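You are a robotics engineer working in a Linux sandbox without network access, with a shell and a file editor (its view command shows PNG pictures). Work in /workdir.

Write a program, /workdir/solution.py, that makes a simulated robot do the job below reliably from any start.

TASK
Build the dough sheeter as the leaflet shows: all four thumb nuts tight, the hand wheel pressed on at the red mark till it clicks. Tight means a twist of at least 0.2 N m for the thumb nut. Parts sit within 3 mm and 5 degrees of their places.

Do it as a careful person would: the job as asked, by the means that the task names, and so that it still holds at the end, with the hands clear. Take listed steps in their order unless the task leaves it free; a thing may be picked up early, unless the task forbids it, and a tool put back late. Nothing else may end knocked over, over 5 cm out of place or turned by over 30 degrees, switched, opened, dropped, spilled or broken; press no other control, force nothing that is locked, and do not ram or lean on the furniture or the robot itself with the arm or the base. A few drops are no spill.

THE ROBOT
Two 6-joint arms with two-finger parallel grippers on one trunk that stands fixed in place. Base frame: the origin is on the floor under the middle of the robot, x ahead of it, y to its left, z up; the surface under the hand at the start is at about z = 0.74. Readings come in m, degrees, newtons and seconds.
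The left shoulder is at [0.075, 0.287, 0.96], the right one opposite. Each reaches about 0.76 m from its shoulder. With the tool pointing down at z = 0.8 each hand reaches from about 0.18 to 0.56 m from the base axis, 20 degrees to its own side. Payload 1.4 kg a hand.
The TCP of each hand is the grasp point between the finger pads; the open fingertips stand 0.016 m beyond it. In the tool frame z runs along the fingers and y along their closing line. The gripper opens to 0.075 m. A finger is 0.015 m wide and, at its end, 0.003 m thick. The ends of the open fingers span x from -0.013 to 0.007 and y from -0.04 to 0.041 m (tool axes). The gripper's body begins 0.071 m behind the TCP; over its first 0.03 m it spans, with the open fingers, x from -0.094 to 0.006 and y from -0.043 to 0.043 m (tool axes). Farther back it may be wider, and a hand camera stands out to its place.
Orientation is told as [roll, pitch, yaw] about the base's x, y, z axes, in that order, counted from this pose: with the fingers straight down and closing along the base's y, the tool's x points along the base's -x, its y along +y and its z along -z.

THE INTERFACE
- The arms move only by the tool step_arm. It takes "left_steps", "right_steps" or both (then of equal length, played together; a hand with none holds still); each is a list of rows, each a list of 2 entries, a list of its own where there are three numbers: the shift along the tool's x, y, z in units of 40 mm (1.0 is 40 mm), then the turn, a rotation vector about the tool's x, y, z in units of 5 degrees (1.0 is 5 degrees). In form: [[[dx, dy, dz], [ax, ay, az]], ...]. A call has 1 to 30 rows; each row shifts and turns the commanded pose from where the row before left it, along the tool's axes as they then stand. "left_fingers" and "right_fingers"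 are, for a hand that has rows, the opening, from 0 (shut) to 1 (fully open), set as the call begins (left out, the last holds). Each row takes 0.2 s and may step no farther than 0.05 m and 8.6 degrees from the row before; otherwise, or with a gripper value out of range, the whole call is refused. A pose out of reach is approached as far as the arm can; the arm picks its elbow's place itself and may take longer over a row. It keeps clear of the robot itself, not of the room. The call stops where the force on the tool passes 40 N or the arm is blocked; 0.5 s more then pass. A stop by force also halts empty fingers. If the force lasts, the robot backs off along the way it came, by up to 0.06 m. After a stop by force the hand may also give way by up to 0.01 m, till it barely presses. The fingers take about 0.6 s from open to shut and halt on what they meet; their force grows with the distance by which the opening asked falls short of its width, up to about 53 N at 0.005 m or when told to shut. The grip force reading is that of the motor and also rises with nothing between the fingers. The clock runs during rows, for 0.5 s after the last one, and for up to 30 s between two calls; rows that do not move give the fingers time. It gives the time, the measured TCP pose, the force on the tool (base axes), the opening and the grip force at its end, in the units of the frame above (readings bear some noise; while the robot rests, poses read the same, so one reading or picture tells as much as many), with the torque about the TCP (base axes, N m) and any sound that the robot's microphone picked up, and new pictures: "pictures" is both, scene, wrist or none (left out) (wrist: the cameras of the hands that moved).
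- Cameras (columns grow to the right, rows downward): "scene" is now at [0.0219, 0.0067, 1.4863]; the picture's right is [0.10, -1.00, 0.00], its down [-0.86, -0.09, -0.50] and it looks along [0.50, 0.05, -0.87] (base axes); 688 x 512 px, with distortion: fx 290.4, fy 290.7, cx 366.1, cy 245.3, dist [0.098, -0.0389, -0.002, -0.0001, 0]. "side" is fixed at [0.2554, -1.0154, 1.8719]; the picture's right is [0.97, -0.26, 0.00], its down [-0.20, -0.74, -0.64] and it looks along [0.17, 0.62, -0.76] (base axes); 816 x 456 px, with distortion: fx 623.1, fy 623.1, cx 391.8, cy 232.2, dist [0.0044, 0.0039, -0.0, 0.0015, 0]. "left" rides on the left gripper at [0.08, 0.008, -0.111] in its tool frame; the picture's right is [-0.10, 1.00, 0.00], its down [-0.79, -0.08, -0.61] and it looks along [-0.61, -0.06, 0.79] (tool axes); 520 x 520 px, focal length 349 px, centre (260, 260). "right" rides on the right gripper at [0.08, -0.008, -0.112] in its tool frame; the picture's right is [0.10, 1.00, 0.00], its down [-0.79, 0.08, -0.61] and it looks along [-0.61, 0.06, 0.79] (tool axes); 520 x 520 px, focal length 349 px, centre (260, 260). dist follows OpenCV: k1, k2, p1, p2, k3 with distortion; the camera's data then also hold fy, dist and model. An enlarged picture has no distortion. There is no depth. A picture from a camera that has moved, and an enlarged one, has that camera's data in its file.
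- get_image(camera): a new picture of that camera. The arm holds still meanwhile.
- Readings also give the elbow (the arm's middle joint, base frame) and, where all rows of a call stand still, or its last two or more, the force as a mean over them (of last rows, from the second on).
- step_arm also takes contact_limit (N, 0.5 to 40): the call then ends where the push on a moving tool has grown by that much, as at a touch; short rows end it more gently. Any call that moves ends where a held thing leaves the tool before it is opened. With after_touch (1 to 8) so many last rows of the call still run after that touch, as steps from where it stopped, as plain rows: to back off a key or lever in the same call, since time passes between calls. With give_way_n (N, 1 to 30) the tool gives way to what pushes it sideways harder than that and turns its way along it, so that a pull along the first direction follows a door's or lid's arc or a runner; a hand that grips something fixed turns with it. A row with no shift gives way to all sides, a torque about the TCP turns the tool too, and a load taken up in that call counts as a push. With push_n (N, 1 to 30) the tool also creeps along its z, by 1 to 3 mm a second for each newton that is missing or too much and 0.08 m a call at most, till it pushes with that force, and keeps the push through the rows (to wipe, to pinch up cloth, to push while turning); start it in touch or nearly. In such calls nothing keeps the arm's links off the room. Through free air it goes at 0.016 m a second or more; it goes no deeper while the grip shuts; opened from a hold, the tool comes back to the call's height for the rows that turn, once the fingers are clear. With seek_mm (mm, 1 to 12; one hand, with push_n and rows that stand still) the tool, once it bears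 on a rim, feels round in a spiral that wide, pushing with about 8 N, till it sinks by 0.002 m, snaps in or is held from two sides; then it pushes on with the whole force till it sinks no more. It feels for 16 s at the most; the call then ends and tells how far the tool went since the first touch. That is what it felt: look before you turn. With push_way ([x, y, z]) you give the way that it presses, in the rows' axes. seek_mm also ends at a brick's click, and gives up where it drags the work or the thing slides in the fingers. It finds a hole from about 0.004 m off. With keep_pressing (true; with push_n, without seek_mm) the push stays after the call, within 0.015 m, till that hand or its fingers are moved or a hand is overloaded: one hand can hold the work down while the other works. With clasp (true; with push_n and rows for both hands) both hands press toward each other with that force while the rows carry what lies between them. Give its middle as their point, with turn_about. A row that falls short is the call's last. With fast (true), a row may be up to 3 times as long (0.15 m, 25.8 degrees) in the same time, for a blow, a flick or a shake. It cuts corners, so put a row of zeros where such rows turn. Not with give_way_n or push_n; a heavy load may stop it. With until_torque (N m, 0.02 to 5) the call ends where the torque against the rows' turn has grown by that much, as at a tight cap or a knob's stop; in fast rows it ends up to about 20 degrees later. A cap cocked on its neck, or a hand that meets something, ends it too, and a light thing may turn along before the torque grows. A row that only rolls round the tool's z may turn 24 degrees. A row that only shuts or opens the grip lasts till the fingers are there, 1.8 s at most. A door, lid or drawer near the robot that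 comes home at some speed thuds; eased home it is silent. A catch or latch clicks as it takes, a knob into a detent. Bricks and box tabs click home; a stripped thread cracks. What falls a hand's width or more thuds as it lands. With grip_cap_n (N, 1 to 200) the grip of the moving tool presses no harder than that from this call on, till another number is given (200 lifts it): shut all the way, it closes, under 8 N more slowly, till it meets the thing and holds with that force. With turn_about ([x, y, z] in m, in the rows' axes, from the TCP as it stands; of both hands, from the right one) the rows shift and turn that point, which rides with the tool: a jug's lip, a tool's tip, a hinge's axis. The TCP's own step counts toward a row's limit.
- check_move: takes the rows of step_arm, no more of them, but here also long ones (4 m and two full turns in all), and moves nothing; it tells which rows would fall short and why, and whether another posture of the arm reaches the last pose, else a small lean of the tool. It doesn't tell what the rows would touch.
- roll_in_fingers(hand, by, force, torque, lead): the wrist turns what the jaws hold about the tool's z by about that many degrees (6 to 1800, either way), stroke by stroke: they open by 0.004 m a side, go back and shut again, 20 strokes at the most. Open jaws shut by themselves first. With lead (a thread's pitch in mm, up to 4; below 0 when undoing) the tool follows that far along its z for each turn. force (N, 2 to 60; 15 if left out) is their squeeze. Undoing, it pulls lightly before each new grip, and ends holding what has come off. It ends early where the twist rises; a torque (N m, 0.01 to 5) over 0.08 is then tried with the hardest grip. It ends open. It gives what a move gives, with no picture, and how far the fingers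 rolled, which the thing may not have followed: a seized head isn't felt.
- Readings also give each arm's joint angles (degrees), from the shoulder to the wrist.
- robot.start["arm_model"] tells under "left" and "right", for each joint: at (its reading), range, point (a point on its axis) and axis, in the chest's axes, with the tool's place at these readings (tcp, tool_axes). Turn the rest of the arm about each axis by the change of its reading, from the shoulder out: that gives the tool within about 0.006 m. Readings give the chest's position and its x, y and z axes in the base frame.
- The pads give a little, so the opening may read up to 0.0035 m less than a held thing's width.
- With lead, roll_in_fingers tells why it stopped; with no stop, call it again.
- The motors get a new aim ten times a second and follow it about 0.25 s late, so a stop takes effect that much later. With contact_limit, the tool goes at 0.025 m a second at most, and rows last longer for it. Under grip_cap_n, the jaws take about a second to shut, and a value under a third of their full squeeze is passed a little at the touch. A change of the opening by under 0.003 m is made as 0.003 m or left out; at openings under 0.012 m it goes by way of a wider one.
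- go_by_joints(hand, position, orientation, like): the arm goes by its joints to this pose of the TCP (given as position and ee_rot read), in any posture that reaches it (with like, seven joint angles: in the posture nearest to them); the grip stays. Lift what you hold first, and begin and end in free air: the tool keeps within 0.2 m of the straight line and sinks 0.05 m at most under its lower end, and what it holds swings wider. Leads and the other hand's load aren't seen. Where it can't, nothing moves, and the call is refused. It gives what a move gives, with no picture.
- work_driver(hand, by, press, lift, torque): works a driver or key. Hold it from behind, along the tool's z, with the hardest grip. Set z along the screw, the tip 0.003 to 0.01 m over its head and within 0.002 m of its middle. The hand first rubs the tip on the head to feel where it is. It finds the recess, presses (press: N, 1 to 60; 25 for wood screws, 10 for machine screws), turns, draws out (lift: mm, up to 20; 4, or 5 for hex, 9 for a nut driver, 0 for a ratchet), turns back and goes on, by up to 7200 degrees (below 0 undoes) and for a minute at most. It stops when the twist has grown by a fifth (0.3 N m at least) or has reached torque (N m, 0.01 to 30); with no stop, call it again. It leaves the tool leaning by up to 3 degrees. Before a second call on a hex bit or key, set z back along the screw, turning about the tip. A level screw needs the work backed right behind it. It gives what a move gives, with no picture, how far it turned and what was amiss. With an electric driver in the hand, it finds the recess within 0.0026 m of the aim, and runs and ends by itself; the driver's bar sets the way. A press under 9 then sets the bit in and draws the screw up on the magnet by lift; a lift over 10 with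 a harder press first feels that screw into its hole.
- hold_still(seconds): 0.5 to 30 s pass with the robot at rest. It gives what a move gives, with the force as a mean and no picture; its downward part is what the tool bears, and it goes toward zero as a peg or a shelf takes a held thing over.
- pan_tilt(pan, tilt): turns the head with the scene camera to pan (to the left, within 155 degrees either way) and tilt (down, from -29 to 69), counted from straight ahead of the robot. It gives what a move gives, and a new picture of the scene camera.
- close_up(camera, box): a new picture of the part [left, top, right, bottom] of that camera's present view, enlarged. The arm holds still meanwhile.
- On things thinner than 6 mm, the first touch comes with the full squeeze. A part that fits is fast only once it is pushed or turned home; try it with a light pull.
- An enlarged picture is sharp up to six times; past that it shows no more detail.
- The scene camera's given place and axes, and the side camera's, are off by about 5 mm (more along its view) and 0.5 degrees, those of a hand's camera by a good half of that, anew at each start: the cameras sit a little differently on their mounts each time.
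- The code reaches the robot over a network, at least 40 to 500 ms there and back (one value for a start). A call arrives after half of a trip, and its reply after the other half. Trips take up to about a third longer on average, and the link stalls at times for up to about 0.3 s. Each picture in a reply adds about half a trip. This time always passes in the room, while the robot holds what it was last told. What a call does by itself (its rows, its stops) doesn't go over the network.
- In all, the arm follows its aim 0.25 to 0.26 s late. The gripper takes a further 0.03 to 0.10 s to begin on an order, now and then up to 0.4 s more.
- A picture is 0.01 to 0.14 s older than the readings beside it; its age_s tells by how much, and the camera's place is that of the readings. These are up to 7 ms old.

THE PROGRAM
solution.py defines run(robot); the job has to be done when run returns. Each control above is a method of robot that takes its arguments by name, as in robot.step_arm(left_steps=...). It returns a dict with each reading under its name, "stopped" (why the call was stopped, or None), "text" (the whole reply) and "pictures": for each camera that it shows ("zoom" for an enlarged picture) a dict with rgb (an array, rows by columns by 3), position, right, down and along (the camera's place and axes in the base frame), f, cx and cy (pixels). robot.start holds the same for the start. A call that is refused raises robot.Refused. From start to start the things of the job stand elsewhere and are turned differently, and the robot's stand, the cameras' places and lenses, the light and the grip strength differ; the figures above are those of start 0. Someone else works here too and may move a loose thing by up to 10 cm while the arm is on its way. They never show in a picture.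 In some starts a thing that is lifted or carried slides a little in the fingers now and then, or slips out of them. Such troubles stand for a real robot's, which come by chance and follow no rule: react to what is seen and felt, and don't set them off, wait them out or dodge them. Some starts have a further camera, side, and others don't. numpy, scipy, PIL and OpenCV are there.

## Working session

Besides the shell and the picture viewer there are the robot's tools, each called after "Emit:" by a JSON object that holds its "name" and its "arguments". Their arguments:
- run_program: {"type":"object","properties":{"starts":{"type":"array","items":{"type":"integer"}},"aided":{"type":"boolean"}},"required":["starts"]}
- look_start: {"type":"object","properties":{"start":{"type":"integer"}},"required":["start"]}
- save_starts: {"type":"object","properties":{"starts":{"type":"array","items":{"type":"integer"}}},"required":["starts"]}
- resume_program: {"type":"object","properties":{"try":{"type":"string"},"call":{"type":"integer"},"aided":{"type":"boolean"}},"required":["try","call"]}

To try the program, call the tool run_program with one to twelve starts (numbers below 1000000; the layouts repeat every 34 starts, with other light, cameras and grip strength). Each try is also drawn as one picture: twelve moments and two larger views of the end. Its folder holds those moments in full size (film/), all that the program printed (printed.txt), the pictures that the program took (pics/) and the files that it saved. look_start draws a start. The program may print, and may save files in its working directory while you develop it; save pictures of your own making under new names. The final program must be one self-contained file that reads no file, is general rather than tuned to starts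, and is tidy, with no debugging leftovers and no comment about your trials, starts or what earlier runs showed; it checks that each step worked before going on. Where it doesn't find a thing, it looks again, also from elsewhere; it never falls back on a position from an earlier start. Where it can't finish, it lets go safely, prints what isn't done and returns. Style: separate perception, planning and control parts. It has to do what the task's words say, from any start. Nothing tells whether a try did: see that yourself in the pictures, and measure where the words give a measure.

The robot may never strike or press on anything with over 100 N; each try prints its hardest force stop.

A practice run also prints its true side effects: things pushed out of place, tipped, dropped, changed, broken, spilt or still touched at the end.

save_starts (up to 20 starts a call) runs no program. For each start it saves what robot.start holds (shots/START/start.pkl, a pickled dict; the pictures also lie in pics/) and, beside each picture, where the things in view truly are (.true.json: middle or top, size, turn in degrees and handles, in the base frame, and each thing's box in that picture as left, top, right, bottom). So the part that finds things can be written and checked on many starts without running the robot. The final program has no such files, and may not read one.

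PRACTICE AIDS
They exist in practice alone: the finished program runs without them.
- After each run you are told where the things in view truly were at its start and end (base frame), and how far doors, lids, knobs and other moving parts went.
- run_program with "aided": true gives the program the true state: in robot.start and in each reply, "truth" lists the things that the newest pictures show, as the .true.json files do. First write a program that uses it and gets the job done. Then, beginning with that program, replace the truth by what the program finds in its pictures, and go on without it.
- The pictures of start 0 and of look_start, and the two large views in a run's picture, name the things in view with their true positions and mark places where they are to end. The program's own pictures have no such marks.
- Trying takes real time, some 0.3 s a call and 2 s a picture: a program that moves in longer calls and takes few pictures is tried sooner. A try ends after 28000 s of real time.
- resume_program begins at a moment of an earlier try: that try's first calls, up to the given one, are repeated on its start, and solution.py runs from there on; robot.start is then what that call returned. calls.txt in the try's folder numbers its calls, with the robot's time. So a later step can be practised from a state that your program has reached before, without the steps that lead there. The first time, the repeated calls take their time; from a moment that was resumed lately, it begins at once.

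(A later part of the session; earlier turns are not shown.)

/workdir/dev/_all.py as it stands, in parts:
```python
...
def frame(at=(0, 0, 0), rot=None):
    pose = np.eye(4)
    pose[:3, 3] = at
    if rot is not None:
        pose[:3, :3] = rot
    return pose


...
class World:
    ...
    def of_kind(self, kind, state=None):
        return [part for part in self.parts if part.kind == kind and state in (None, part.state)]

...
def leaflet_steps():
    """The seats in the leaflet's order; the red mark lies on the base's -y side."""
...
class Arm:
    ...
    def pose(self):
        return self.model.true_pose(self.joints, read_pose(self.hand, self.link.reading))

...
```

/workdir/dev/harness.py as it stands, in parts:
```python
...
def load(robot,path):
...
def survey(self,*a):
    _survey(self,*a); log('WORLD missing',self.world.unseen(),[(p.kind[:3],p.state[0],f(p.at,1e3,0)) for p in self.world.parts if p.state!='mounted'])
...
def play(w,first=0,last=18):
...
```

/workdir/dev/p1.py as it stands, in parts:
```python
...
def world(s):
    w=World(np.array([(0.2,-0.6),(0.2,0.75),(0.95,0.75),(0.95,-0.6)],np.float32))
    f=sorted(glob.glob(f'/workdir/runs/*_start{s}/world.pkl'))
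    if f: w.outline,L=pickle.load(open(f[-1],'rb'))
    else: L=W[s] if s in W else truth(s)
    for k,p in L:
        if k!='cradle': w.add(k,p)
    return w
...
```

```bash
cd /workdir; cat src/h_control.py src/ee_hunt.py; cat dev/t17.py
```

```text
# ======================================================================================
# Control: moving an arm to true poses
# ======================================================================================

class Setback(Exception):
    """A step did not go as planned."""


TROUBLES = (Setback, ValueError, LookupError, ArithmeticError, cv2.error)


class Link:
    """The robot's controls, with its latest readings."""

    def __init__(self, robot):
        self.robot, self.reading, self.heard = robot, robot.start, ''

    def call(self, control, **arguments):
        try:
            reply = getattr(self.robot, control)(**arguments)
        except self.robot.Refused as refusal:
            raise Setback(f'{control} was refused: {refusal}')
        if 'left_position' in reply:
            self.reading = reply
        self.heard += str(reply.get('heard') or '')
        return reply


def rows_through(poses):
    steps = [inverse(a) @ b for a, b in zip(poses, poses[1:])]
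    return [[(step[:3, 3] / 0.04).tolist(), (vector_of(step[:3, :3]) / (5 * DEG)).tolist()] for step in steps]


STILL = [[0.0, 0.0, 0.0], [0.0, 0.0, 0.0]]


class Arm:
    def __init__(self, link, hand):
        self.link, self.hand = link, hand
        self.model = ArmModel(hand)
        self.eye = HandEye(hand, self.model, link.reading)
        self.part, self.grip, self.leg, self.calibrated = None, None, None, False

    def reads(self, name):
        return self.link.reading[f'{self.hand}_{name}']

    @property
    def joints(self):
        return read_joints(self.hand, self.link.reading)

    @property
    def pose(self):
        return self.model.true_pose(self.joints, read_pose(self.hand, self.link.reading))

    @property
    def opening(self):
        return self.reads('gripper_width')

    def step(self, rows, opening=None, **options):
        """Plays the rows; tells why they were stopped, if they were."""
        if opening is not None:
            options[self.hand + '_fingers'] = float(np.clip(opening / FULL_OPENING, 0, 1))
        for k in range(0, len(rows), 30):
            before = self.joints
            stopped = self.link.call('step_arm', **{self.hand + '_steps': rows[k:k + 30]}, **options)['stopped']
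            self.model.travel(self.joints - before)
            if self.part and abs(self.opening - self.leg.grasp.width) > 5.5 * MM:
                self.part.state, self.part.pose, self.part = 'lost', self.pose @ self.grip, None
                raise Setback('the part slipped out of the fingers')
            if stopped:
                return stopped
        return None

    def follow(self, q, pace, **options):
        """Goes along finely spaced joint angles, starting and stopping gently; pace is the share of the top speed."""
        poses = arm_chain(self.hand, q).tool
        shifts, turns = np.transpose(list(map(gap_between, poses, poses[1:])))
        bends = np.abs(np.diff(q[:, 2])) * np.sqrt(unsteadiness(q[1:]))
        lengths = np.r_[0, np.cumsum(np.maximum.reduce([shifts / 0.04, turns / (7 * DEG), bends / (3 * DEG)]) + 1e-6)]
        count = int(np.ceil(lengths[-1] / pace))
        if count > 1:
            count += 2
        speeds = np.minimum(np.minimum(np.arange(count), np.arange(count)[::-1]) + 1, 3)
        marks = np.cumsum(speeds) / speeds.sum() * lengths[-1]
        q = np.column_stack([np.interp(marks, lengths, column) for column in q.T])
        rows = rows_through([read_pose(self.hand, self.link.reading), *arm_chain(self.hand, q).tool])
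        return self.step(rows + [STILL] * int(9 * np.sqrt(unsteadiness(q[-1]))), **options)

    def swing(self, waypoints, pace=0.9, **options):
        return self.follow(joint_path(waypoints, 2 * DEG), pace, **options)

    def glide(self, pose, pace=0.3, **options):
        """Takes the tool straight to a true pose."""
        start = self.pose
        twist = twist_between(start, pose)
        q, room = self.model.joints_for(np.array([nudged(start, k * twist) for k in np.linspace(0, 1, 9)]))
        if room[-1] < -0.1:
            raise Setback('a pose is out of reach')
        return self.follow(q, pace, **options)

    def settle(self, pose, within=0.8 * MM, tries=3):
        """Glides to a pose and works off what the soft joints leave over."""
        for _ in range(tries):
            if is_near(self.pose, pose, within):
                return
            if self.glide(pose):
                raise Setback('the hand met something')

    def set_opening(self, opening, **options):
        return self.step([STILL], opening, **options)

    def nudge(self, shifts, press=None):
        """Shifts the commanded pose row by row, whatever holds the tool back; with press, bears down meanwhile."""
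        axes = self.pose[:3, :3]
        options = {'push_n': press, 'push_way': (-UP @ axes).tolist()} if press else {}
        return self.step([[(shift @ axes / 0.04).tolist(), STILL[1]] for shift in shifts], **options)

    def twirl(self, poses, opening):
        """Opens or shuts the fingers, then shifts the commanded pose briskly as from one of the true poses to the next."""
        read = arm_chain(self.hand, self.model.joints_for(poses)[0]).tool
        return self.step([STILL] + rows_through(read), opening, fast=True)

    def turn_about(self, point, angle):
        """Turns the commanded pose a little about the upright through a point, and waits for the readings to settle."""
        turn = frame(point, rot_z(angle)) @ frame(-point)
        return self.step(rows_through([self.pose, turn @ self.pose]) + [STILL] * 2)


# ======================================================================================
# Perception: finding a part that may lie anywhere and any way up
# ======================================================================================

@functools.lru_cache(None)
def aspects(kind):
    """How a kind looks from directions some 15 degrees apart: a rotation that turns the direction onto -z, and the
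    visible edges so turned, as points about the part's middle and tangents, with their whole length."""
    shape, found, seen = SHAPES[kind], [], np.zeros((1, 3))
    for k in np.arange(1000) + 0.5:
        way = rot_z(k * 2.39996) @ rot_y(np.arccos(1 - k / 500)) @ UP
        if (seen @ way).max() < np.cos(12 * DEG):
            seen = np.vstack([seen, ALIKE[kind][:, :3, :3] @ way])
            eye, rot = shape.middle + 0.5 * way, turn_between(way, -UP)
            points, tangents = shape.edges(eye)
            rows = np.flatnonzero(~shape.hides(eye, points) & (np.abs(tangents @ way) < 0.97))
            length = shape.spacing * np.sqrt(1 - (tangents[rows] @ way) ** 2).sum()
            rows = thinned(rows, 100)
            found.append((rot, (points[rows] - shape.middle) @ rot.T, tangents[rows] @ rot.T, length))
    return found


# A guess at a part's pose: how well the pictures bear it out in all and from each place, and whence it was first seen.
Guess = collections.namedtuple('Guess', 'score shares pose eye')


class Hunt:
    """The search for one part, in pictures from more and more places."""

    def __init__(self, kind, last, known, hints):
        self.kind, self.shape, self.last, self.known = kind, SHAPES[kind], last, known
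        self.surveys, self.guesses = [], [Guess(0, [], pose, None) for pose in hints]

    def middle(self, pose):
        return carry(pose, self.shape.middle)

    def remoteness(self, places):
        """0 near to where the part was last, 1 far from there."""
        return np.clip(np.linalg.norm(places - self.last[:2], axis=-1) / 0.2 - 0.75, 0, 1)

    def sunk(self, points, eye):
        """The shift along the line of sight that brings points from high up to where they bear on something."""
        ray = (points.mean(0) - eye) / (eye[2] - points[:, 2].mean())
        shifts = (points[:, 2].min() - TABLE_Z - np.linspace(0.13, 0, 66))[:, None] * ray
        cloud = (points + shifts[:, None]).reshape(-1, 3)
        inside = np.zeros(len(cloud), bool)
        for shape, pose in self.known:
            local = carry(inverse(pose), cloud)
            near = np.flatnonzero(((local > shape.low) & (local < shape.high)).all(1))
            inside[near] |= shape.distance(local[near]) < -MM
        met = np.r_[inside.reshape(len(shifts), -1).mean(1) > 0.06, True]
        return shifts[max(np.argmax(met) - 1, 0)]

    def fresh_edges(self, view):
        """The view without the edges of the known bodies."""
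        mask = view.blind.astype(np.uint8)
        for column, row in np.rint(view.project(view.visible_edges(self.known, (), 8000)[0])).astype(int).tolist():
            cv2.circle(mask, (column, row), 2, 1, -1)
        fresh = copy.copy(view)
        fresh.blind, fresh.maps = mask > 0, (None, None)
        return fresh

    def poses_near(self, view, point, count=10):
        """The poses about a point, of all orientations, whose edges fall best on the view's."""
        eye = view.pose[:3, 3]
        scale = view.f / np.linalg.norm(point - eye)
        maps = self.fresh_edges(view).edge_maps(2.5 * MM * scale)
        size = np.linalg.norm(self.shape.high - self.shape.low) / 2
        sight = turn_between(view.pose[:3, 2], unit(point - eye)) @ view.pose[:3, :3]
        turns = sight @ turns_about(2, np.linspace(0, 2 * np.pi, max(24, int(2 * np.pi * size / (7 * MM))), endpoint=False))
        shifts = twist_grid(*[(min(0.6 * size, 24 * MM), 3 * MM)] * 2, *[None] * 4)[:, :3] @ sight.T
        steps = np.rint(view.project(point + shifts) - view.project(point)).astype(int)
        margin = np.abs(steps).max() + 1
        maps = np.pad(maps, ((0, 0), (2 * margin,) * 2, (2 * margin,) * 2))
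        results = []
        for rot, points, tangents, length in aspects(self.kind):
            points = point + points @ turns.transpose(0, 2, 1)
            pixels = view.project(points)
            along = view.project(points + 1e-4 * tangents @ turns.transpose(0, 2, 1)) - pixels
            way = np.rint(np.arctan2(along[..., 1], along[..., 0]) / np.pi * 12 + 6).astype(int) % 12
            column, row = np.moveaxis(np.clip(np.rint(pixels), -margin, view.size + margin - 1).astype(int) + 2 * margin, -1, 0)
            cells = np.ravel_multi_index((way, row, column), maps.shape)
            scores = maps.ravel()[cells[:, None] + (steps @ (1, maps.shape[2]))[:, None]].mean(2) * np.sqrt(length)
            for turn in np.argsort(-scores.max(1))[:3]:
                pose = frame(point + shifts[scores[turn].argmax()], turns[turn] @ rot) @ frame(-self.shape.middle)
                results.append((scores[turn].max(), pose))
        return self.distinct([pose for _, pose in sorted(results, key=lambda result: -result[0])], count, 20 * DEG)

    def distinct(self, poses, count, angle):
        """The first few of the poses that differ from each other by more than an angle, or a like distance."""
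        chosen = []
        for pose in poses:
            alike = (pose @ ALIKE[self.kind])[:, :3, :3]
            if len(chosen) < count and all(np.linalg.norm(self.middle(pose) - self.middle(other)) > 0.03 * angle
                                           or (alike * other[:3, :3]).sum((1, 2)).max() < 1 + 2 * np.cos(angle) for other in chosen):
                chosen.append(pose)
        return chosen

    def views_of(self, pose, surveys):
        return [survey.best_view(self.middle(pose)) for survey in surveys]

    def fitted(self, pose, views, others):
        pivot = frame(self.middle(pose))
        return fit_edges(views, [(self.shape, pose)], others, pivot, [0.008] * 3 + [0.25] * 3, spreads=(6, 4, 2.5, 1.5)).motion @ pose

    def weighed(self, pose, eye, surveys):
        bodies = [(self.shape, pose)]
        hits, counts, whole = np.transpose([(*np.ravel(view.agreement(bodies, self.known)), len(view.outline_of(bodies, ())[0]))
                                            for view in self.views_of(pose, surveys)])
        sunken = max(TABLE_Z - 4 * MM - carry(pose, self.shape.sparse_skin)[:, 2].min(), 0)
        doubt = 0.45 + sunken / 0.03 + 0.25 * self.remoteness(self.middle(pose)[:2])
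        return Guess((hits - doubt * counts).sum(), np.where(counts > np.maximum(0.35 * whole, 20), hits / (counts + 5), np.nan), pose, eye)

    def seen_in(self, survey):
        """Guesses from the pictures of one place, at the stains of the part's colour."""
        guesses, stain = [], survey.stain(LOOKS[self.kind].colour, self.known)
        stain *= 1 - 0.5 * self.remoteness(survey.place_of(np.moveaxis(np.indices(stain.shape), 0, -1), 0.02))
        for cell, _ in survey.patches(stain, self.kind, 3):
            point = np.r_[survey.place_of(cell, 0.02), TABLE_Z + 0.02]
            point += self.sunk(point + 10 * MM * BALL, survey.eye)
            view = survey.best_view(point)
            for pose in self.poses_near(view, point):
                for others in ((), self.known):
                    pose = shifted(pose, self.sunk(carry(pose, thinned(self.shape.sparse_skin, 120)), survey.eye))
                    pose = self.fitted(pose, [view], others)
                guesses.append(self.weighed(pose, survey.eye, [survey]))
        return self.best_of(guesses, 8)

    def best_of(self, guesses, count):
        guesses = sorted(guesses, key=lambda guess: -guess.score)
        poses = self.distinct([guess.pose for guess in guesses], count, 8 * DEG)
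        return [guess for guess in guesses if any(guess.pose is pose for pose in poses)]

    def look_through(self, survey):
        """Takes in the pictures from one more place; each guess is slid along its line of sight to suit the others."""
        self.surveys.append(survey)
        results = []
        for guess in self.guesses + self.seen_in(survey):
            starts = [guess.pose]
            if guess.eye is not None:
                middle = self.middle(guess.pose)
                slides = np.outer(np.arange(-60, 61, 3) * MM, np.r_[unit(middle - guess.eye), 0, 0, 0])
                for view in self.views_of(guess.pose, [other for other in self.surveys if other.eye is not guess.eye]):
                    starts += [shifted(guess.pose, twist[:3]) for twist in search_twist(view, [(self.shape, guess.pose)], (), frame(middle), slides, 4, 1)]
            for pose in self.distinct(starts, 3, 8 * DEG):
                results.append(self.weighed(self.fitted(pose, self.views_of(pose, self.surveys), self.known), guess.eye, self.surveys))
        self.guesses = self.best_of(results, 10)

    def lead(self):
        """The best guess that more pictures speak for than against."""
        return next((guess for guess in self.guesses if guess.score > 12 and np.sum(guess.shares > 0.5) > np.sum(guess.shares < 0.33)), None)

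    def found(self):
        lead = self.lead()
        return lead is not None and np.sum(lead.shares > 0.5) > 1
from ck import *
w,M=ck('034_start1',17); p=w.of_kind('wheel')[0]; st=leaflet_steps()[17]
G=all_round_grasps('wheel'); print(len(G), sorted({round(np.degrees(np.arccos(g.pose[2,2]))) for g in G}))
print(FACES['wheel'][1][1][2])
rng=np.random.default_rng(0)
for place in ((0.45,-0.14),(0.55,-0.2),(0.35,-0.1)):
  for yaw in (0,30,60):
    p.pose=grounded('wheel',rot_z(yaw*DEG)@FACES['wheel'][1][1],np.array(place),TABLE_Z); o=''; t0=time.time()
    for k in range(4):
        leg=Planner(w,M,p).next_leg(st)
        if leg is None: o+=' NONE'; break
        a=(leg.lying@leg.grasp.pose); b=leg.goal@leg.grasp.pose
        o+=' %s%.1f pick%.0f%s lay%.0f%s phi%.0f at%s'%(leg.hand[0],leg.cost,np.degrees(np.arccos(-a[2,2])),'c' if a[2,0]<0 else 'b',np.degrees(np.arccos(-b[2,2])),'c' if b[2,0]<0 else 'b',np.degrees(np.arccos(leg.goal[2,2])),leg.goal[:2,3].round(2))
        if leg.final: break
        p.pose=nearest_rest('wheel',leg.goal)[2]
    print(place,yaw,o,'%.0fs'%(time.time()-t0),flush=True)
```

```bash
cd /workdir; sed -n 822,828p runs/034_start1/calls.txt | cut -c1-150; cat > solution.py <<'F'
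import sys
sys.path.insert(0,'/workdir/dev')
from harness import *
def run(robot):
    w=load(robot,'/workdir/runs/034_start1/ck_17.pkl'); p=w.world.of_kind('wheel')[0]
    p.state='lost'; p.pose=frame((0.461,-0.045,0.868),p.pose[:3,:3]); st=leaflet_steps()[17]
    w.survey(st)
    play(w,17,18)
F
```

```text
822 1329.1 s get_image
823 1336.1 s step_arm
824 1338.1 s step_arm
825 1343.1 s step_arm
826 1343.2 s close_up
827 1343.3 s close_up
828 1343.4 s close_up
```

Emit:
{"name": "resume_program", "arguments": {"try": "034_start1", "call": 825, "aided": true}}

```text
start 1: the program ran to its end; ended at 1696 s after 164 calls; force stops 0; side effects: none; picture: runs/037_start1/film.png
truly, at the start (base frame, m): sheeter base middle [0.45, 0.12, 0.804], turned -90.0 degrees; bearing block middle [0.31, -0.035, 0.758], turned -28.0 degrees; bearing block middle [0.428, -0.349, 0.758], turned 9.0 degrees; bearing block middle [0.348, -0.217, 0.758], turned 101.0 degrees; bearing block middle [0.484, -0.049, 0.758], turned -85.0 degrees; gap spacer middle [0.479, -0.109, 0.744], turned -71.0 degrees; clamp bar middle [0.463, -0.195, 0.748], turned -64.0 degrees; dough board middle [0.604, 0.2, 0.749], turned -98.0 degrees; gap spacer middle [0.526, -0.323, 0.744], turned -53.0 degrees; clamp bar middle [0.354, -0.342, 0.748], turned 61.0 degrees; dough board middle [0.602, -0.063, 0.749], turned -86.0 degrees; plain roller middle [0.475, 0.441, 0.766], turned -88.0 degrees; drive roller middle [0.492, 0.364, 0.766], turned -88.0 degrees; roller guard middle [0.498, 0.59, 0.754], turned 156.0 degrees; thumb nut middle [0.328, 0.288, 0.747], turned -71.0 degrees; thumb nut middle [0.32, 0.095, 0.747], turned 163.0 degrees
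truly, at the end (base frame, m): sheeter base middle [0.45, 0.12, 0.804], turned -90.0 degrees; bearing block middle [0.45, 0.225, 0.77], turned 90.0 degrees; bearing block middle [0.45, 0.015, 0.814], turned 90.0 degrees; bearing block middle [0.45, 0.015, 0.77], turned 90.0 degrees; bearing block middle [0.45, 0.225, 0.814], turned -90.0 degrees; gap spacer middle [0.45, 0.225, 0.792], turned -90.0 degrees; clamp bar middle [0.45, 0.225, 0.84], turned -90.0 degrees; dough board middle [0.505, 0.119, 0.801], turned -90.0 degrees; gap spacer middle [0.45, 0.015, 0.792], turned -90.0 degrees; clamp bar middle [0.45, 0.015, 0.84], turned 90.0 degrees; dough board middle [0.393, 0.12, 0.801], turned -90.0 degrees; plain roller middle [0.45, 0.119, 0.78], turned -180.0 degrees; drive roller middle [0.45, 0.108, 0.824], turned -180.0 degrees; roller guard middle [0.449, 0.12, 0.862], turned 90.0 degrees; thumb nut middle [0.422, 0.015, 0.859], turned -84.0 degrees; thumb nut middle [0.422, 0.225, 0.859], turned -97.0 degrees
hand wheel: the part is not where it was
hand wheel: the part does not sit right in the hand
hand wheel: the part slipped out of the fingers
ALL DONE
calls 975 real 526 s
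```

```bash
cd /workdir; grep -v -E "^     glide" runs/037_start1/log.txt | cut -c1-190 | head -120
```

```text
SURVEY hand wheel
HUNT wheel[461 -45 868]  hand wheel
  HUNT3 wheel views1 4s found0
     *112 [0.70] [445 -142 754] up [0.29 -0.01 -0.96] 
      89 [0.65] [445 -141 754] up [0.28 -0.08 -0.96] 
      11 [0.65] [446 -143 754] up [-0.07 0.28 -0.96] 
  #820 1357s(10) r n30 [435.6 -170.2 887.4] [1.9 2.9 94.4] F [0 -1 -1] T [0.03 0.01 0.03] w75.1 g0 f=75.0  
  #821 1358s(2) r n2 [431.4 -143.4 881.2] [2.2 2.8 100.5] F [-2 -1 0] T [0.00 -0.02 0.03] w75.1 g0 f=75.0  
  look206 r ok1 tool[0.4 0.1 0.3][0.1 -0.1 -0.1] B0.89 low: 
  HUNT3 wheel views2 15s found1
     *341 [0.79 0.87] [449 -143 749] up [0.35 -0.01 -0.94] 
      198 [0.56 0.78] [450 -143 748] up [0.31 -0.09 -0.95] 
      -45 [0.25 0.56] [450 -150 777] up [0.06 -0.32 0.95] 
WORLD missing {} [('lea', 'l', '[708 208 733]'), ('bas', 'l', '[462 117 740]'), ('whe', 'l', '[457 -147 768]'), ('cra', 'l', '[488 399 740]')]
CHECKPOINT 17 call 822
COMPLETE hand wheel
TAKE right wheel[457 -147 768] cost12.9 drop0 final0 grasp[29 34 -6][-0.75 0.43 0.50]
  #823 1381s(16) r n20 [438.7 -109.0 844.9] [9.2 -39.9 -1.7] F [-0 1 0] T [-0.01 0.01 0.01] w25.5 g0 f=25.5  
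  look207 r ok1 tool[-0.5 0.2 -0.3][-0.1 0.1 0.2] focus0.56[0.4 0.1 0.2][-0.4 0.7 -0.1] B0.88 low: pla0.42 nut0.35
  #825 1385s(3) r n6 [438.9 -109.3 803.0] [9.3 -39.7 -2.5] F [-0 0 0] T [-0.01 0.04 0.03] w25.5 g0   
  look208 r ok1 tool[0.1 -0.2 0.1][-0.0 -0.0 -0.0] focus0.52[0.3 0.0 -0.2][0.5 0.3 0.5] B0.90 low: pla0.48
  #827 1388s(2) r n4 [440.1 -107.3 785.7] [9.6 -39.1 -2.6] F [-1 -1 0] T [-0.01 0.02 -0.04] w25.5 g0   
  look209 r ok1 tool[0.0 -0.1 0.1][0.0 -0.0 -0.0] focus0.49[0.0 0.0 0.0][0.0 0.0 0.0] B0.89 low: pla0.48 whe0.49
SETBACK in take the part is not where it was
WITHDRAW
  #829 1391s(3) r n7 [440.9 -107.3 835.8] [9.7 -39.2 -2.7] F [-0 0 -0] T [0.00 -0.02 -0.01] w25.5 g0   
  #830 1396s(5) r n22 [71.9 -502.1 1003.9] [-0.3 -0.9 -86.6] F [0 -0 0] T [0.00 0.00 0.03] w25.5 g0   
SURVEY hand wheel
HUNT wheel[458 -147 768]  hand wheel
  HUNT5 wheel views1 4s found0
     *148 [0.78] [450 -143 748] up [0.35 -0.01 -0.94] 
      109 [0.69] [445 -142 754] up [0.29 -0.01 -0.96] 
      88 [0.65] [445 -141 754] up [0.28 -0.08 -0.96] 
  #839 1410s(10) r n30 [443.5 -172.2 861.3] [1.9 3.0 93.9] F [1 0 0] T [-0.03 0.00 -0.03] w75.1 g0 f=75.0  
  #840 1411s(1) r n2 [440.3 -145.1 852.8] [2.2 2.9 100.5] F [-0 -1 -0] T [0.02 0.00 -0.01] w75.1 g0 f=75.0  
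  look210 r ok1 tool[-0.1 0.2 -0.0][0.1 0.0 -0.1] last-1.00 B0.89 low: pla0.38
  HUNT5 wheel views2 17s found1
     *330 [0.80 0.84] [449 -143 749] up [0.35 -0.02 -0.94] 
      228 [0.64 0.77] [449 -143 749] up [0.32 -0.10 -0.94] 
      197 [0.56 0.71] [460 -149 778] up [-0.15 -0.30 0.94] 
WORLD missing {} [('lea', 'l', '[708 208 733]'), ('bas', 'l', '[462 117 740]'), ('whe', 'l', '[457 -147 768]'), ('cra', 'l', '[488 399 740]')]
TAKE right wheel[457 -147 768] cost12.9 drop0 final0 grasp[29 34 -6][-0.75 0.43 0.50]
  #842 1435s(15) r n20 [439.2 -110.3 845.0] [9.3 -40.3 -2.1] F [2 1 -1] T [0.05 -0.01 0.03] w25.2 g0 f=25.5  
  look211 r ok1 tool[-0.6 0.2 -0.3][-0.1 0.1 0.2] focus0.53[0.5 0.2 0.2][-0.5 0.8 0.1] B0.90 low: pla0.41
  #844 1439s(2) r n6 [440.3 -108.9 801.6] [9.2 -39.6 -2.8] F [0 -0 1] T [0.00 0.00 0.00] w25.2 g0   
  look212 r ok1 tool[0.4 -0.3 0.3][0.1 -0.0 -0.1] focus0.56[0.7 -0.1 0.9][-0.4 -1.5 -0.6] B0.88 low: pla0.41
  #846 1442s(2) r n4 [440.7 -106.1 788.6] [8.5 -40.9 -2.6] F [0 1 0] T [-0.05 0.05 0.03] w25.2 g0   
  look213 r ok1 tool[0.4 -0.7 0.1][-0.0 -0.0 -0.1] focus0.50[-0.2 -0.1 0.5][-0.2 -0.6 0.0] B0.90 low: 
  #848 1446s(3) r n4 [437.3 -103.4 776.3] [7.8 -41.3 -2.0] F [0 -1 1] T [0.02 0.02 0.03] w25.2 g0   
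  #849 1446s(1) r n1 [439.1 -104.5 776.5] [8.5 -41.7 -2.6] F [-0 0 1] T [0.02 -0.03 0.01] w25.2 g0   
  #850 1447s(1) r n1 [439.7 -103.8 776.8] [8.6 -41.7 -2.6] F [-1 -1 -0] T [0.00 0.00 0.01] w25.2 g0   
  #851 1448s(1) r n1 [439.7 -103.9 776.3] [8.5 -41.7 -2.6] F [-0 -1 2] T [0.01 0.11 -0.01] w9.0 g51 f=0.0  
  #852 1450s(3) r n7 [438.5 -105.4 824.1] [8.3 -41.4 -2.4] F [-0 -0 -2] T [0.00 -0.01 0.01] w9.0 g51   
  look214 r ok1 tool[-0.5 0.2 -0.2][-0.2 0.0 0.2] grip0.33[0.0 0.0 0.0][0.0 0.0 0.0] B0.88 low: whe0.33 pla0.35
WITHDRAW
LAY_ASIDE right
  #854 1455s(4) r n7 [438.6 -105.6 873.8] [8.3 -41.3 -2.4] F [0 -1 -1] T [0.00 -0.01 0.00] w9.0 g51   
PUT_DOWN right 
  #855 1458s(3) r n8 [459.1 -102.1 816.3] [9.3 -41.8 -24.0] F [-0 -1 -0] T [0.04 -0.01 0.03] w9.0 g51   
  look215 r ok1 tool[0.2 -0.6 0.1][-0.1 -0.0 -0.1] grip0.35[0.0 0.0 0.0][0.0 0.0 0.0] B0.79 low: whe0.35
  #857 1460s(3) r n5 [457.7 -103.4 785.1] [9.1 -41.7 -24.0] F [1 1 -1] T [0.01 0.00 0.02] w9.0 g51 contact_limit=20  
  look216 r ok1 tool[0.0 0.4 0.2][0.0 -0.0 0.1] grip0.34[0.0 0.0 0.0][0.0 0.0 0.0] B0.80 low: whe0.34 dri0.48
  #859 1462s(2) r n4 [461.5 -103.4 779.4] [9.5 -42.4 -24.6] F [-1 -1 4] T [-0.15 0.08 -0.04] w9.0 g51 contact_limit=15  
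  #860 1463s(1) r n1 [460.7 -102.8 778.3] [9.5 -42.5 -24.5] F [-1 0 0] T [-0.02 0.03 0.00] w24.9 g0 f=24.5  
  #861 1465s(2) r n7 [460.0 -103.4 826.8] [9.6 -42.5 -24.6] F [-0 -0 -0] T [0.02 -0.01 0.00] w24.9 g0   
  #862 1470s(4) r n23 [71.0 -500.2 1002.1] [-0.1 -0.7 -87.1] F [-0 0 -0] T [-0.03 0.01 -0.02] w24.9 g0   
SURVEY hand wheel
HUNT wheel[465 -146 768]  hand wheel
  HUNT7 wheel views1 6s found0
     *128 [0.75] [450 -136 754] up [0.30 0.01 -0.95] 
      119 [0.72] [454 -138 750] up [0.33 0.12 -0.94] 
      98 [0.68] [450 -136 755] up [0.28 -0.11 -0.95] 
  #871 1486s(10) r n30 [444.2 -165.1 858.4] [2.1 2.7 94.1] F [-2 -1 0] T [-0.04 -0.02 0.01] w75.1 g0 f=75.0  
  #872 1487s(1) r n2 [438.8 -136.9 852.0] [2.2 2.6 100.4] F [-1 -0 1] T [0.04 0.02 -0.01] w75.1 g0 f=75.0  
  look217 r ok1 tool[-0.1 0.4 0.0][0.1 0.0 -0.0] last-1.00 B0.92 low: 
  HUNT7 wheel views2 17s found1
     *344 [0.80 0.86] [454 -138 749] up [0.35 -0.00 -0.94] 
      269 [0.72 0.78] [454 -138 749] up [0.33 0.12 -0.94] 
      245 [0.69 0.76] [454 -138 749] up [0.32 -0.15 -0.94] 
WORLD missing {} [('lea', 'l', '[708 208 733]'), ('bas', 'l', '[462 117 740]'), ('whe', 'l', '[460 -144 768]'), ('cra', 'l', '[488 399 740]')]
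TAKE right wheel[460 -144 768] cost15.9 drop0 final0 grasp[29 34 -6][-0.75 0.43 0.50]
  #874 1512s(16) r n23 [457.5 -106.9 847.2] [8.4 -41.8 -26.0] F [1 0 -0] T [0.03 0.05 0.03] w25.2 g0 f=25.5  
  look218 r ok1 tool[-0.2 -0.9 -0.3][-0.1 0.1 -0.1] focus0.56[0.1 -0.1 0.2][0.2 0.3 -0.1] B0.80 low: 
  #876 1516s(3) r n6 [458.7 -106.1 805.3] [9.4 -41.9 -27.0] F [-0 -0 0] T [0.01 0.05 -0.03] w25.2 g0   
  look219 r ok1 tool[0.0 0.3 0.4][0.1 -0.0 -0.0] focus0.53[0.8 -0.3 -0.4][0.5 -0.1 0.2] B0.80 low: 
  #878 1519s(2) r n4 [458.0 -105.2 791.6] [9.3 -41.2 -27.0] F [-0 1 -0] T [-0.01 0.03 -0.01] w25.2 g0   
  look220 r ok1 tool[0.0 0.7 -0.1][0.1 0.0 0.1] focus0.56[-0.1 -0.2 1.3][-1.3 -1.5 -0.5] B0.72 low: dri0.28
  #880 1523s(2) r n4 [460.6 -103.0 779.3] [9.1 -42.9 -27.1] F [1 -0 1] T [-0.02 -0.01 0.02] w25.2 g0   
  #881 1524s(1) r n1 [460.3 -102.9 779.4] [9.1 -43.4 -27.1] F [-0 0 0] T [-0.01 0.00 0.00] w25.2 g0   
  #882 1524s(1) r n1 [459.3 -102.9 779.2] [8.7 -43.6 -26.8] F [-1 -0 0] T [0.00 0.00 0.00] w25.2 g0   
  #883 1526s(1) r n1 [459.0 -103.1 779.1] [8.4 -43.7 -26.7] F [-1 -1 2] T [0.05 0.04 0.01] w9.6 g51 f=0.0  
  #884 1528s(3) r n7 [457.1 -104.6 830.2] [8.1 -43.6 -26.4] F [0 -0 -1] T [0.04 0.00 0.00] w9.6 g51   
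  look221 r ok1 tool[-0.3 -1.2 -0.4][-0.2 0.1 -0.0] grip0.50[3.7 0.4 -3.5][3.4 1.7 0.5] B0.78 low: 
PUT_DOWN right 
  #886 1535s(11) r n30 [520.9 -173.8 834.2] [-0.9 49.4 -92.0] F [-2 0 -0] T [-0.03 -0.03 0.01] w9.6 g51   
  #887 1536s(2) r n2 [521.9 -174.7 811.1] [-0.8 49.4 -92.0] F [1 -0 -1] T [-0.04 -0.02 -0.02] w9.6 g51   
  look222 r ok1 tool[-0.4 -0.6 -1.6][-0.3 -0.1 0.1] grip0.51[0.4 0.2 -0.6][-0.3 0.0 -0.1] B0.91 low: 
  #889 1538s(3) r n5 [520.1 -171.5 784.5] [-2.6 50.4 -93.0] F [-2 -0 -0] T [-0.04 -0.03 0.00] w9.6 g51 contact_limit=20  
  look223 r ok1 tool[-0.2 -0.3 -0.7][-0.1 0.1 -0.0] grip0.51[0.0 0.0 -0.1][-0.0 0.0 -0.0] B0.89 low: 
  #891 1540s(2) r n4 [520.7 -170.7 779.9] [-3.3 51.5 -94.2] F [2 0 1] T [0.04 0.07 -0.01] w9.6 g51 contact_limit=15  
  #892 1541s(1) r n1 [521.1 -171.2 779.7] [-2.4 51.4 -93.1] F [-1 0 1] T [0.02 0.01 -0.02] w24.6 g0 f=25.1  
  #893 1544s(2) r n10 [515.2 -249.1 811.3] [-3.2 51.7 -93.3] F [-1 -0 0] T [0.02 0.00 -0.01] w24.6 g0   
  #894 1546s(1) r n7 [513.7 -250.2 860.7] [-3.3 51.8 -93.4] F [1 -1 0] T [0.01 -0.03 -0.02] w24.6 g0   
SURVEY
  #895 1550s(3) r n19 [71.3 -500.8 1002.8] [0.2 -1.0 -87.0] F [0 -1 -0] T [-0.05 0.03 -0.02] w24.6 g0   
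HUNT wheel[486 -153 740]  
  HUNT9 wheel views1 5s found0
     *193 [0.81] [480 -194 764] up [-0.01 -0.00 1.00] 
      157 [0.75] [478 -194 764] up [0.01 -0.01 1.00] 
      152 [0.74] [480 -192 764] up [0.00 0.01 1.00] 
  #904 1564s(8) r n29 [467.7 -191.4 851.4] [1.8 3.4 80.7] F [-3 -1 -1] T [0.00 0.02 0.02] w75.1 g0 f=75.0  
  look224 r ok1 tool[0.7 0.6 0.6][0.1 -0.2 0.0] last-1.00 B0.81 low: 
  HUNT9 wheel views2 13s found1
     *378 [0.76 0.84] [481 -194 762] up [0.00 -0.00 1.00] 
      298 [0.72 0.73] [479 -194 762] up [0.00 0.01 1.00] 
      289 [0.71 0.73] [481 -192 762] up [-0.00 -0.00 1.00] 
WORLD missing {} [('lea', 'l', '[708 208 733]'), ('bas', 'l', '[462 117 740]'), ('whe', 'l', '[481 -193 740]'), ('cra', 'l', '[488 399 740]')]
TAKE right wheel[481 -193 740] cost1.0 drop0 final1 grasp[0 -0 29][0.24 -0.24 -0.94]
  #906 1579s(10) r n6 [472.7 -193.5 843.0] [1.8 23.1 87.9] F [-2 -1 0] T [0.03 -0.03 0.00] w40.9 g0 f=41.0  
  look225 r ok1 tool[0.1 0.5 -1.5][0.1 0.0 0.0] focus0.85[-1.5 -0.4 0.1][-0.0 -0.0 -1.2] B0.00 low: 
```

View /workdir/runs/037_start1/film.png

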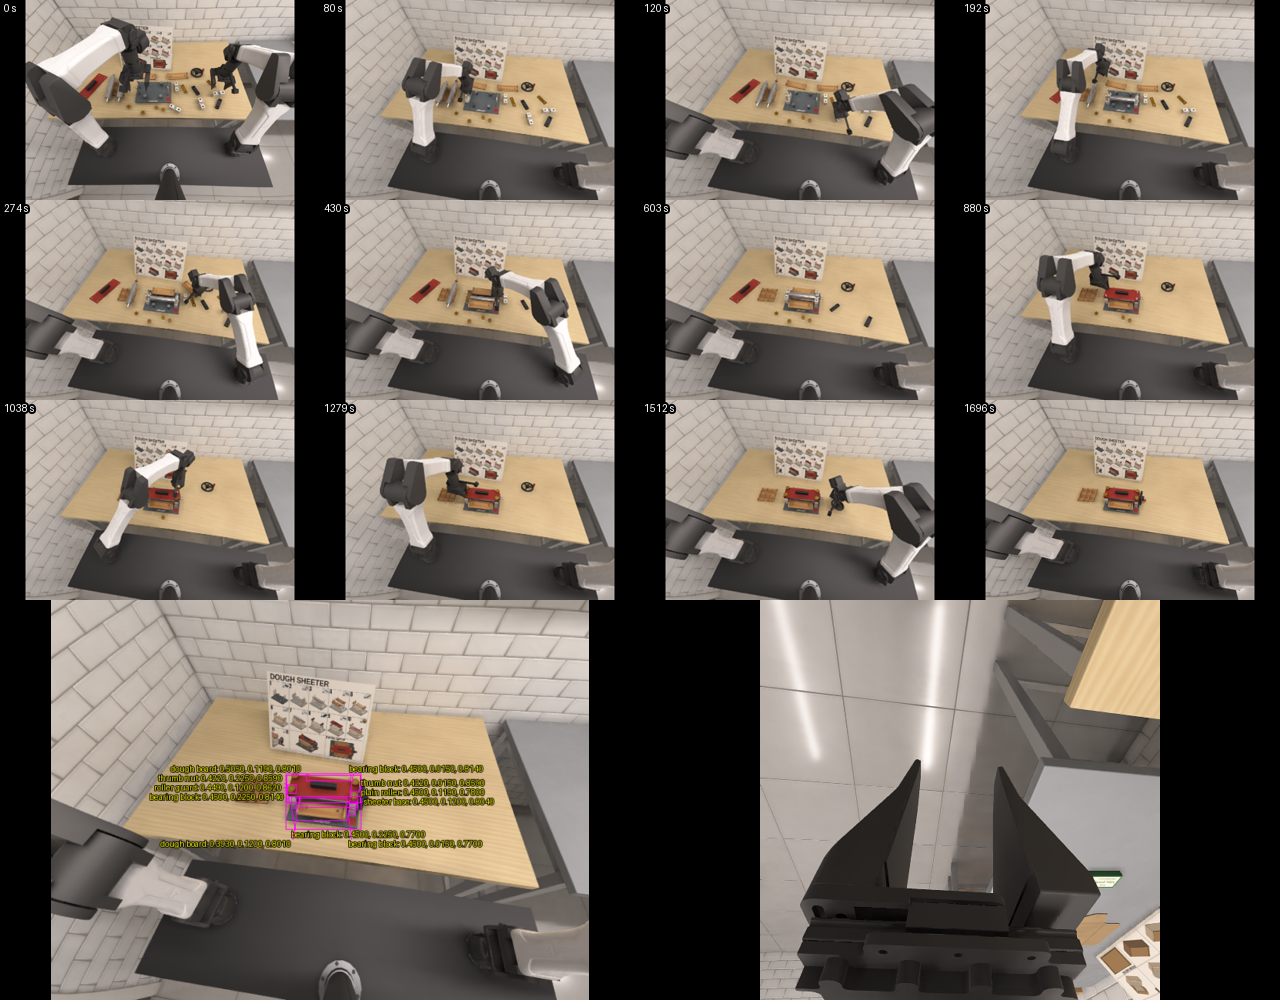

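```bash
cd /workdir/dev; cat pic.py; python3 pic.py 037 620 206 209 214 221
```

```text
import cv2,numpy as np,sys
run=sys.argv[1]; W=int(sys.argv[2])
ims=[cv2.imread(f'/workdir/runs/{run}/ov/{k if k[0]=="h" else k.zfill(3)}.jpg') for k in sys.argv[3:]]
ims=[cv2.resize(i,(W,W*i.shape[0]//i.shape[1]),interpolation=cv2.INTER_AREA) for i in ims]
H=int(W*.78); ims=[np.pad(i,((0,max(0,H-i.shape[0])),(0,0),(0,0)))[:H] for i in ims]
if len(ims)%2: ims.append(0*ims[0])
cv2.imwrite('/tmp/a.png',np.vstack([np.hstack(ims[k:k+2]) for k in range(0,len(ims),2)]))[ WARN:0@0.019] global loadsave.cpp:275 findDecoder imread_('/workdir/runs/037/ov/206.jpg'): can't open/read file: check file path/integrity
[ WARN:0@0.019] global loadsave.cpp:275 findDecoder imread_('/workdir/runs/037/ov/209.jpg'): can't open/read file: check file path/integrity
[ WARN:0@0.019] global loadsave.cpp:275 findDecoder imread_('/workdir/runs/037/ov/214.jpg'): can't open/read file: check file path/integrity
[ WARN:0@0.019] global loadsave.cpp:275 findDecoder imread_('/workdir/runs/037/ov/221.jpg'): can't open/read file: check file path/integrity
Traceback (most recent call last):
  File "/workdir/dev/pic.py", line 4, in <module>
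    ims=[cv2.resize(i,(W,W*i.shape[0]//i.shape[1]),interpolation=cv2.INTER_AREA) for i in ims]
                           ^^^^^^^
AttributeError: 'NoneType' object has no attribute 'shape'
```

View /tmp/a.png

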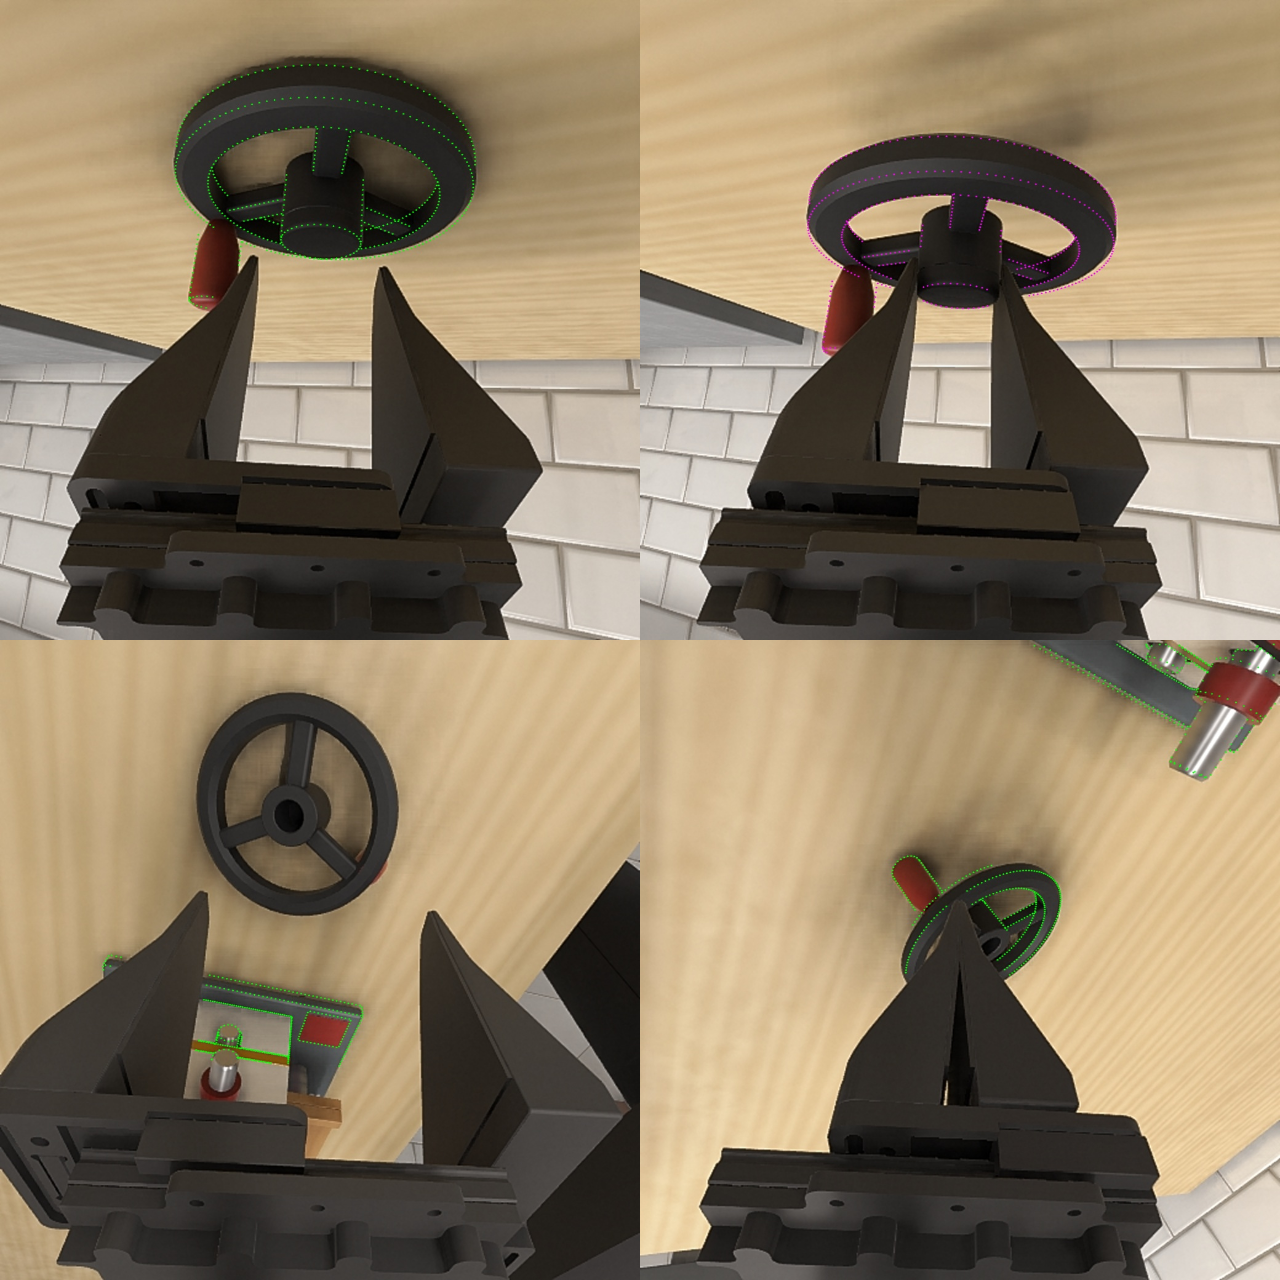

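```bash
cd /workdir/dev; python3 pic.py 037_start1 620 209 214 221 223
```

```text
(no output)
```

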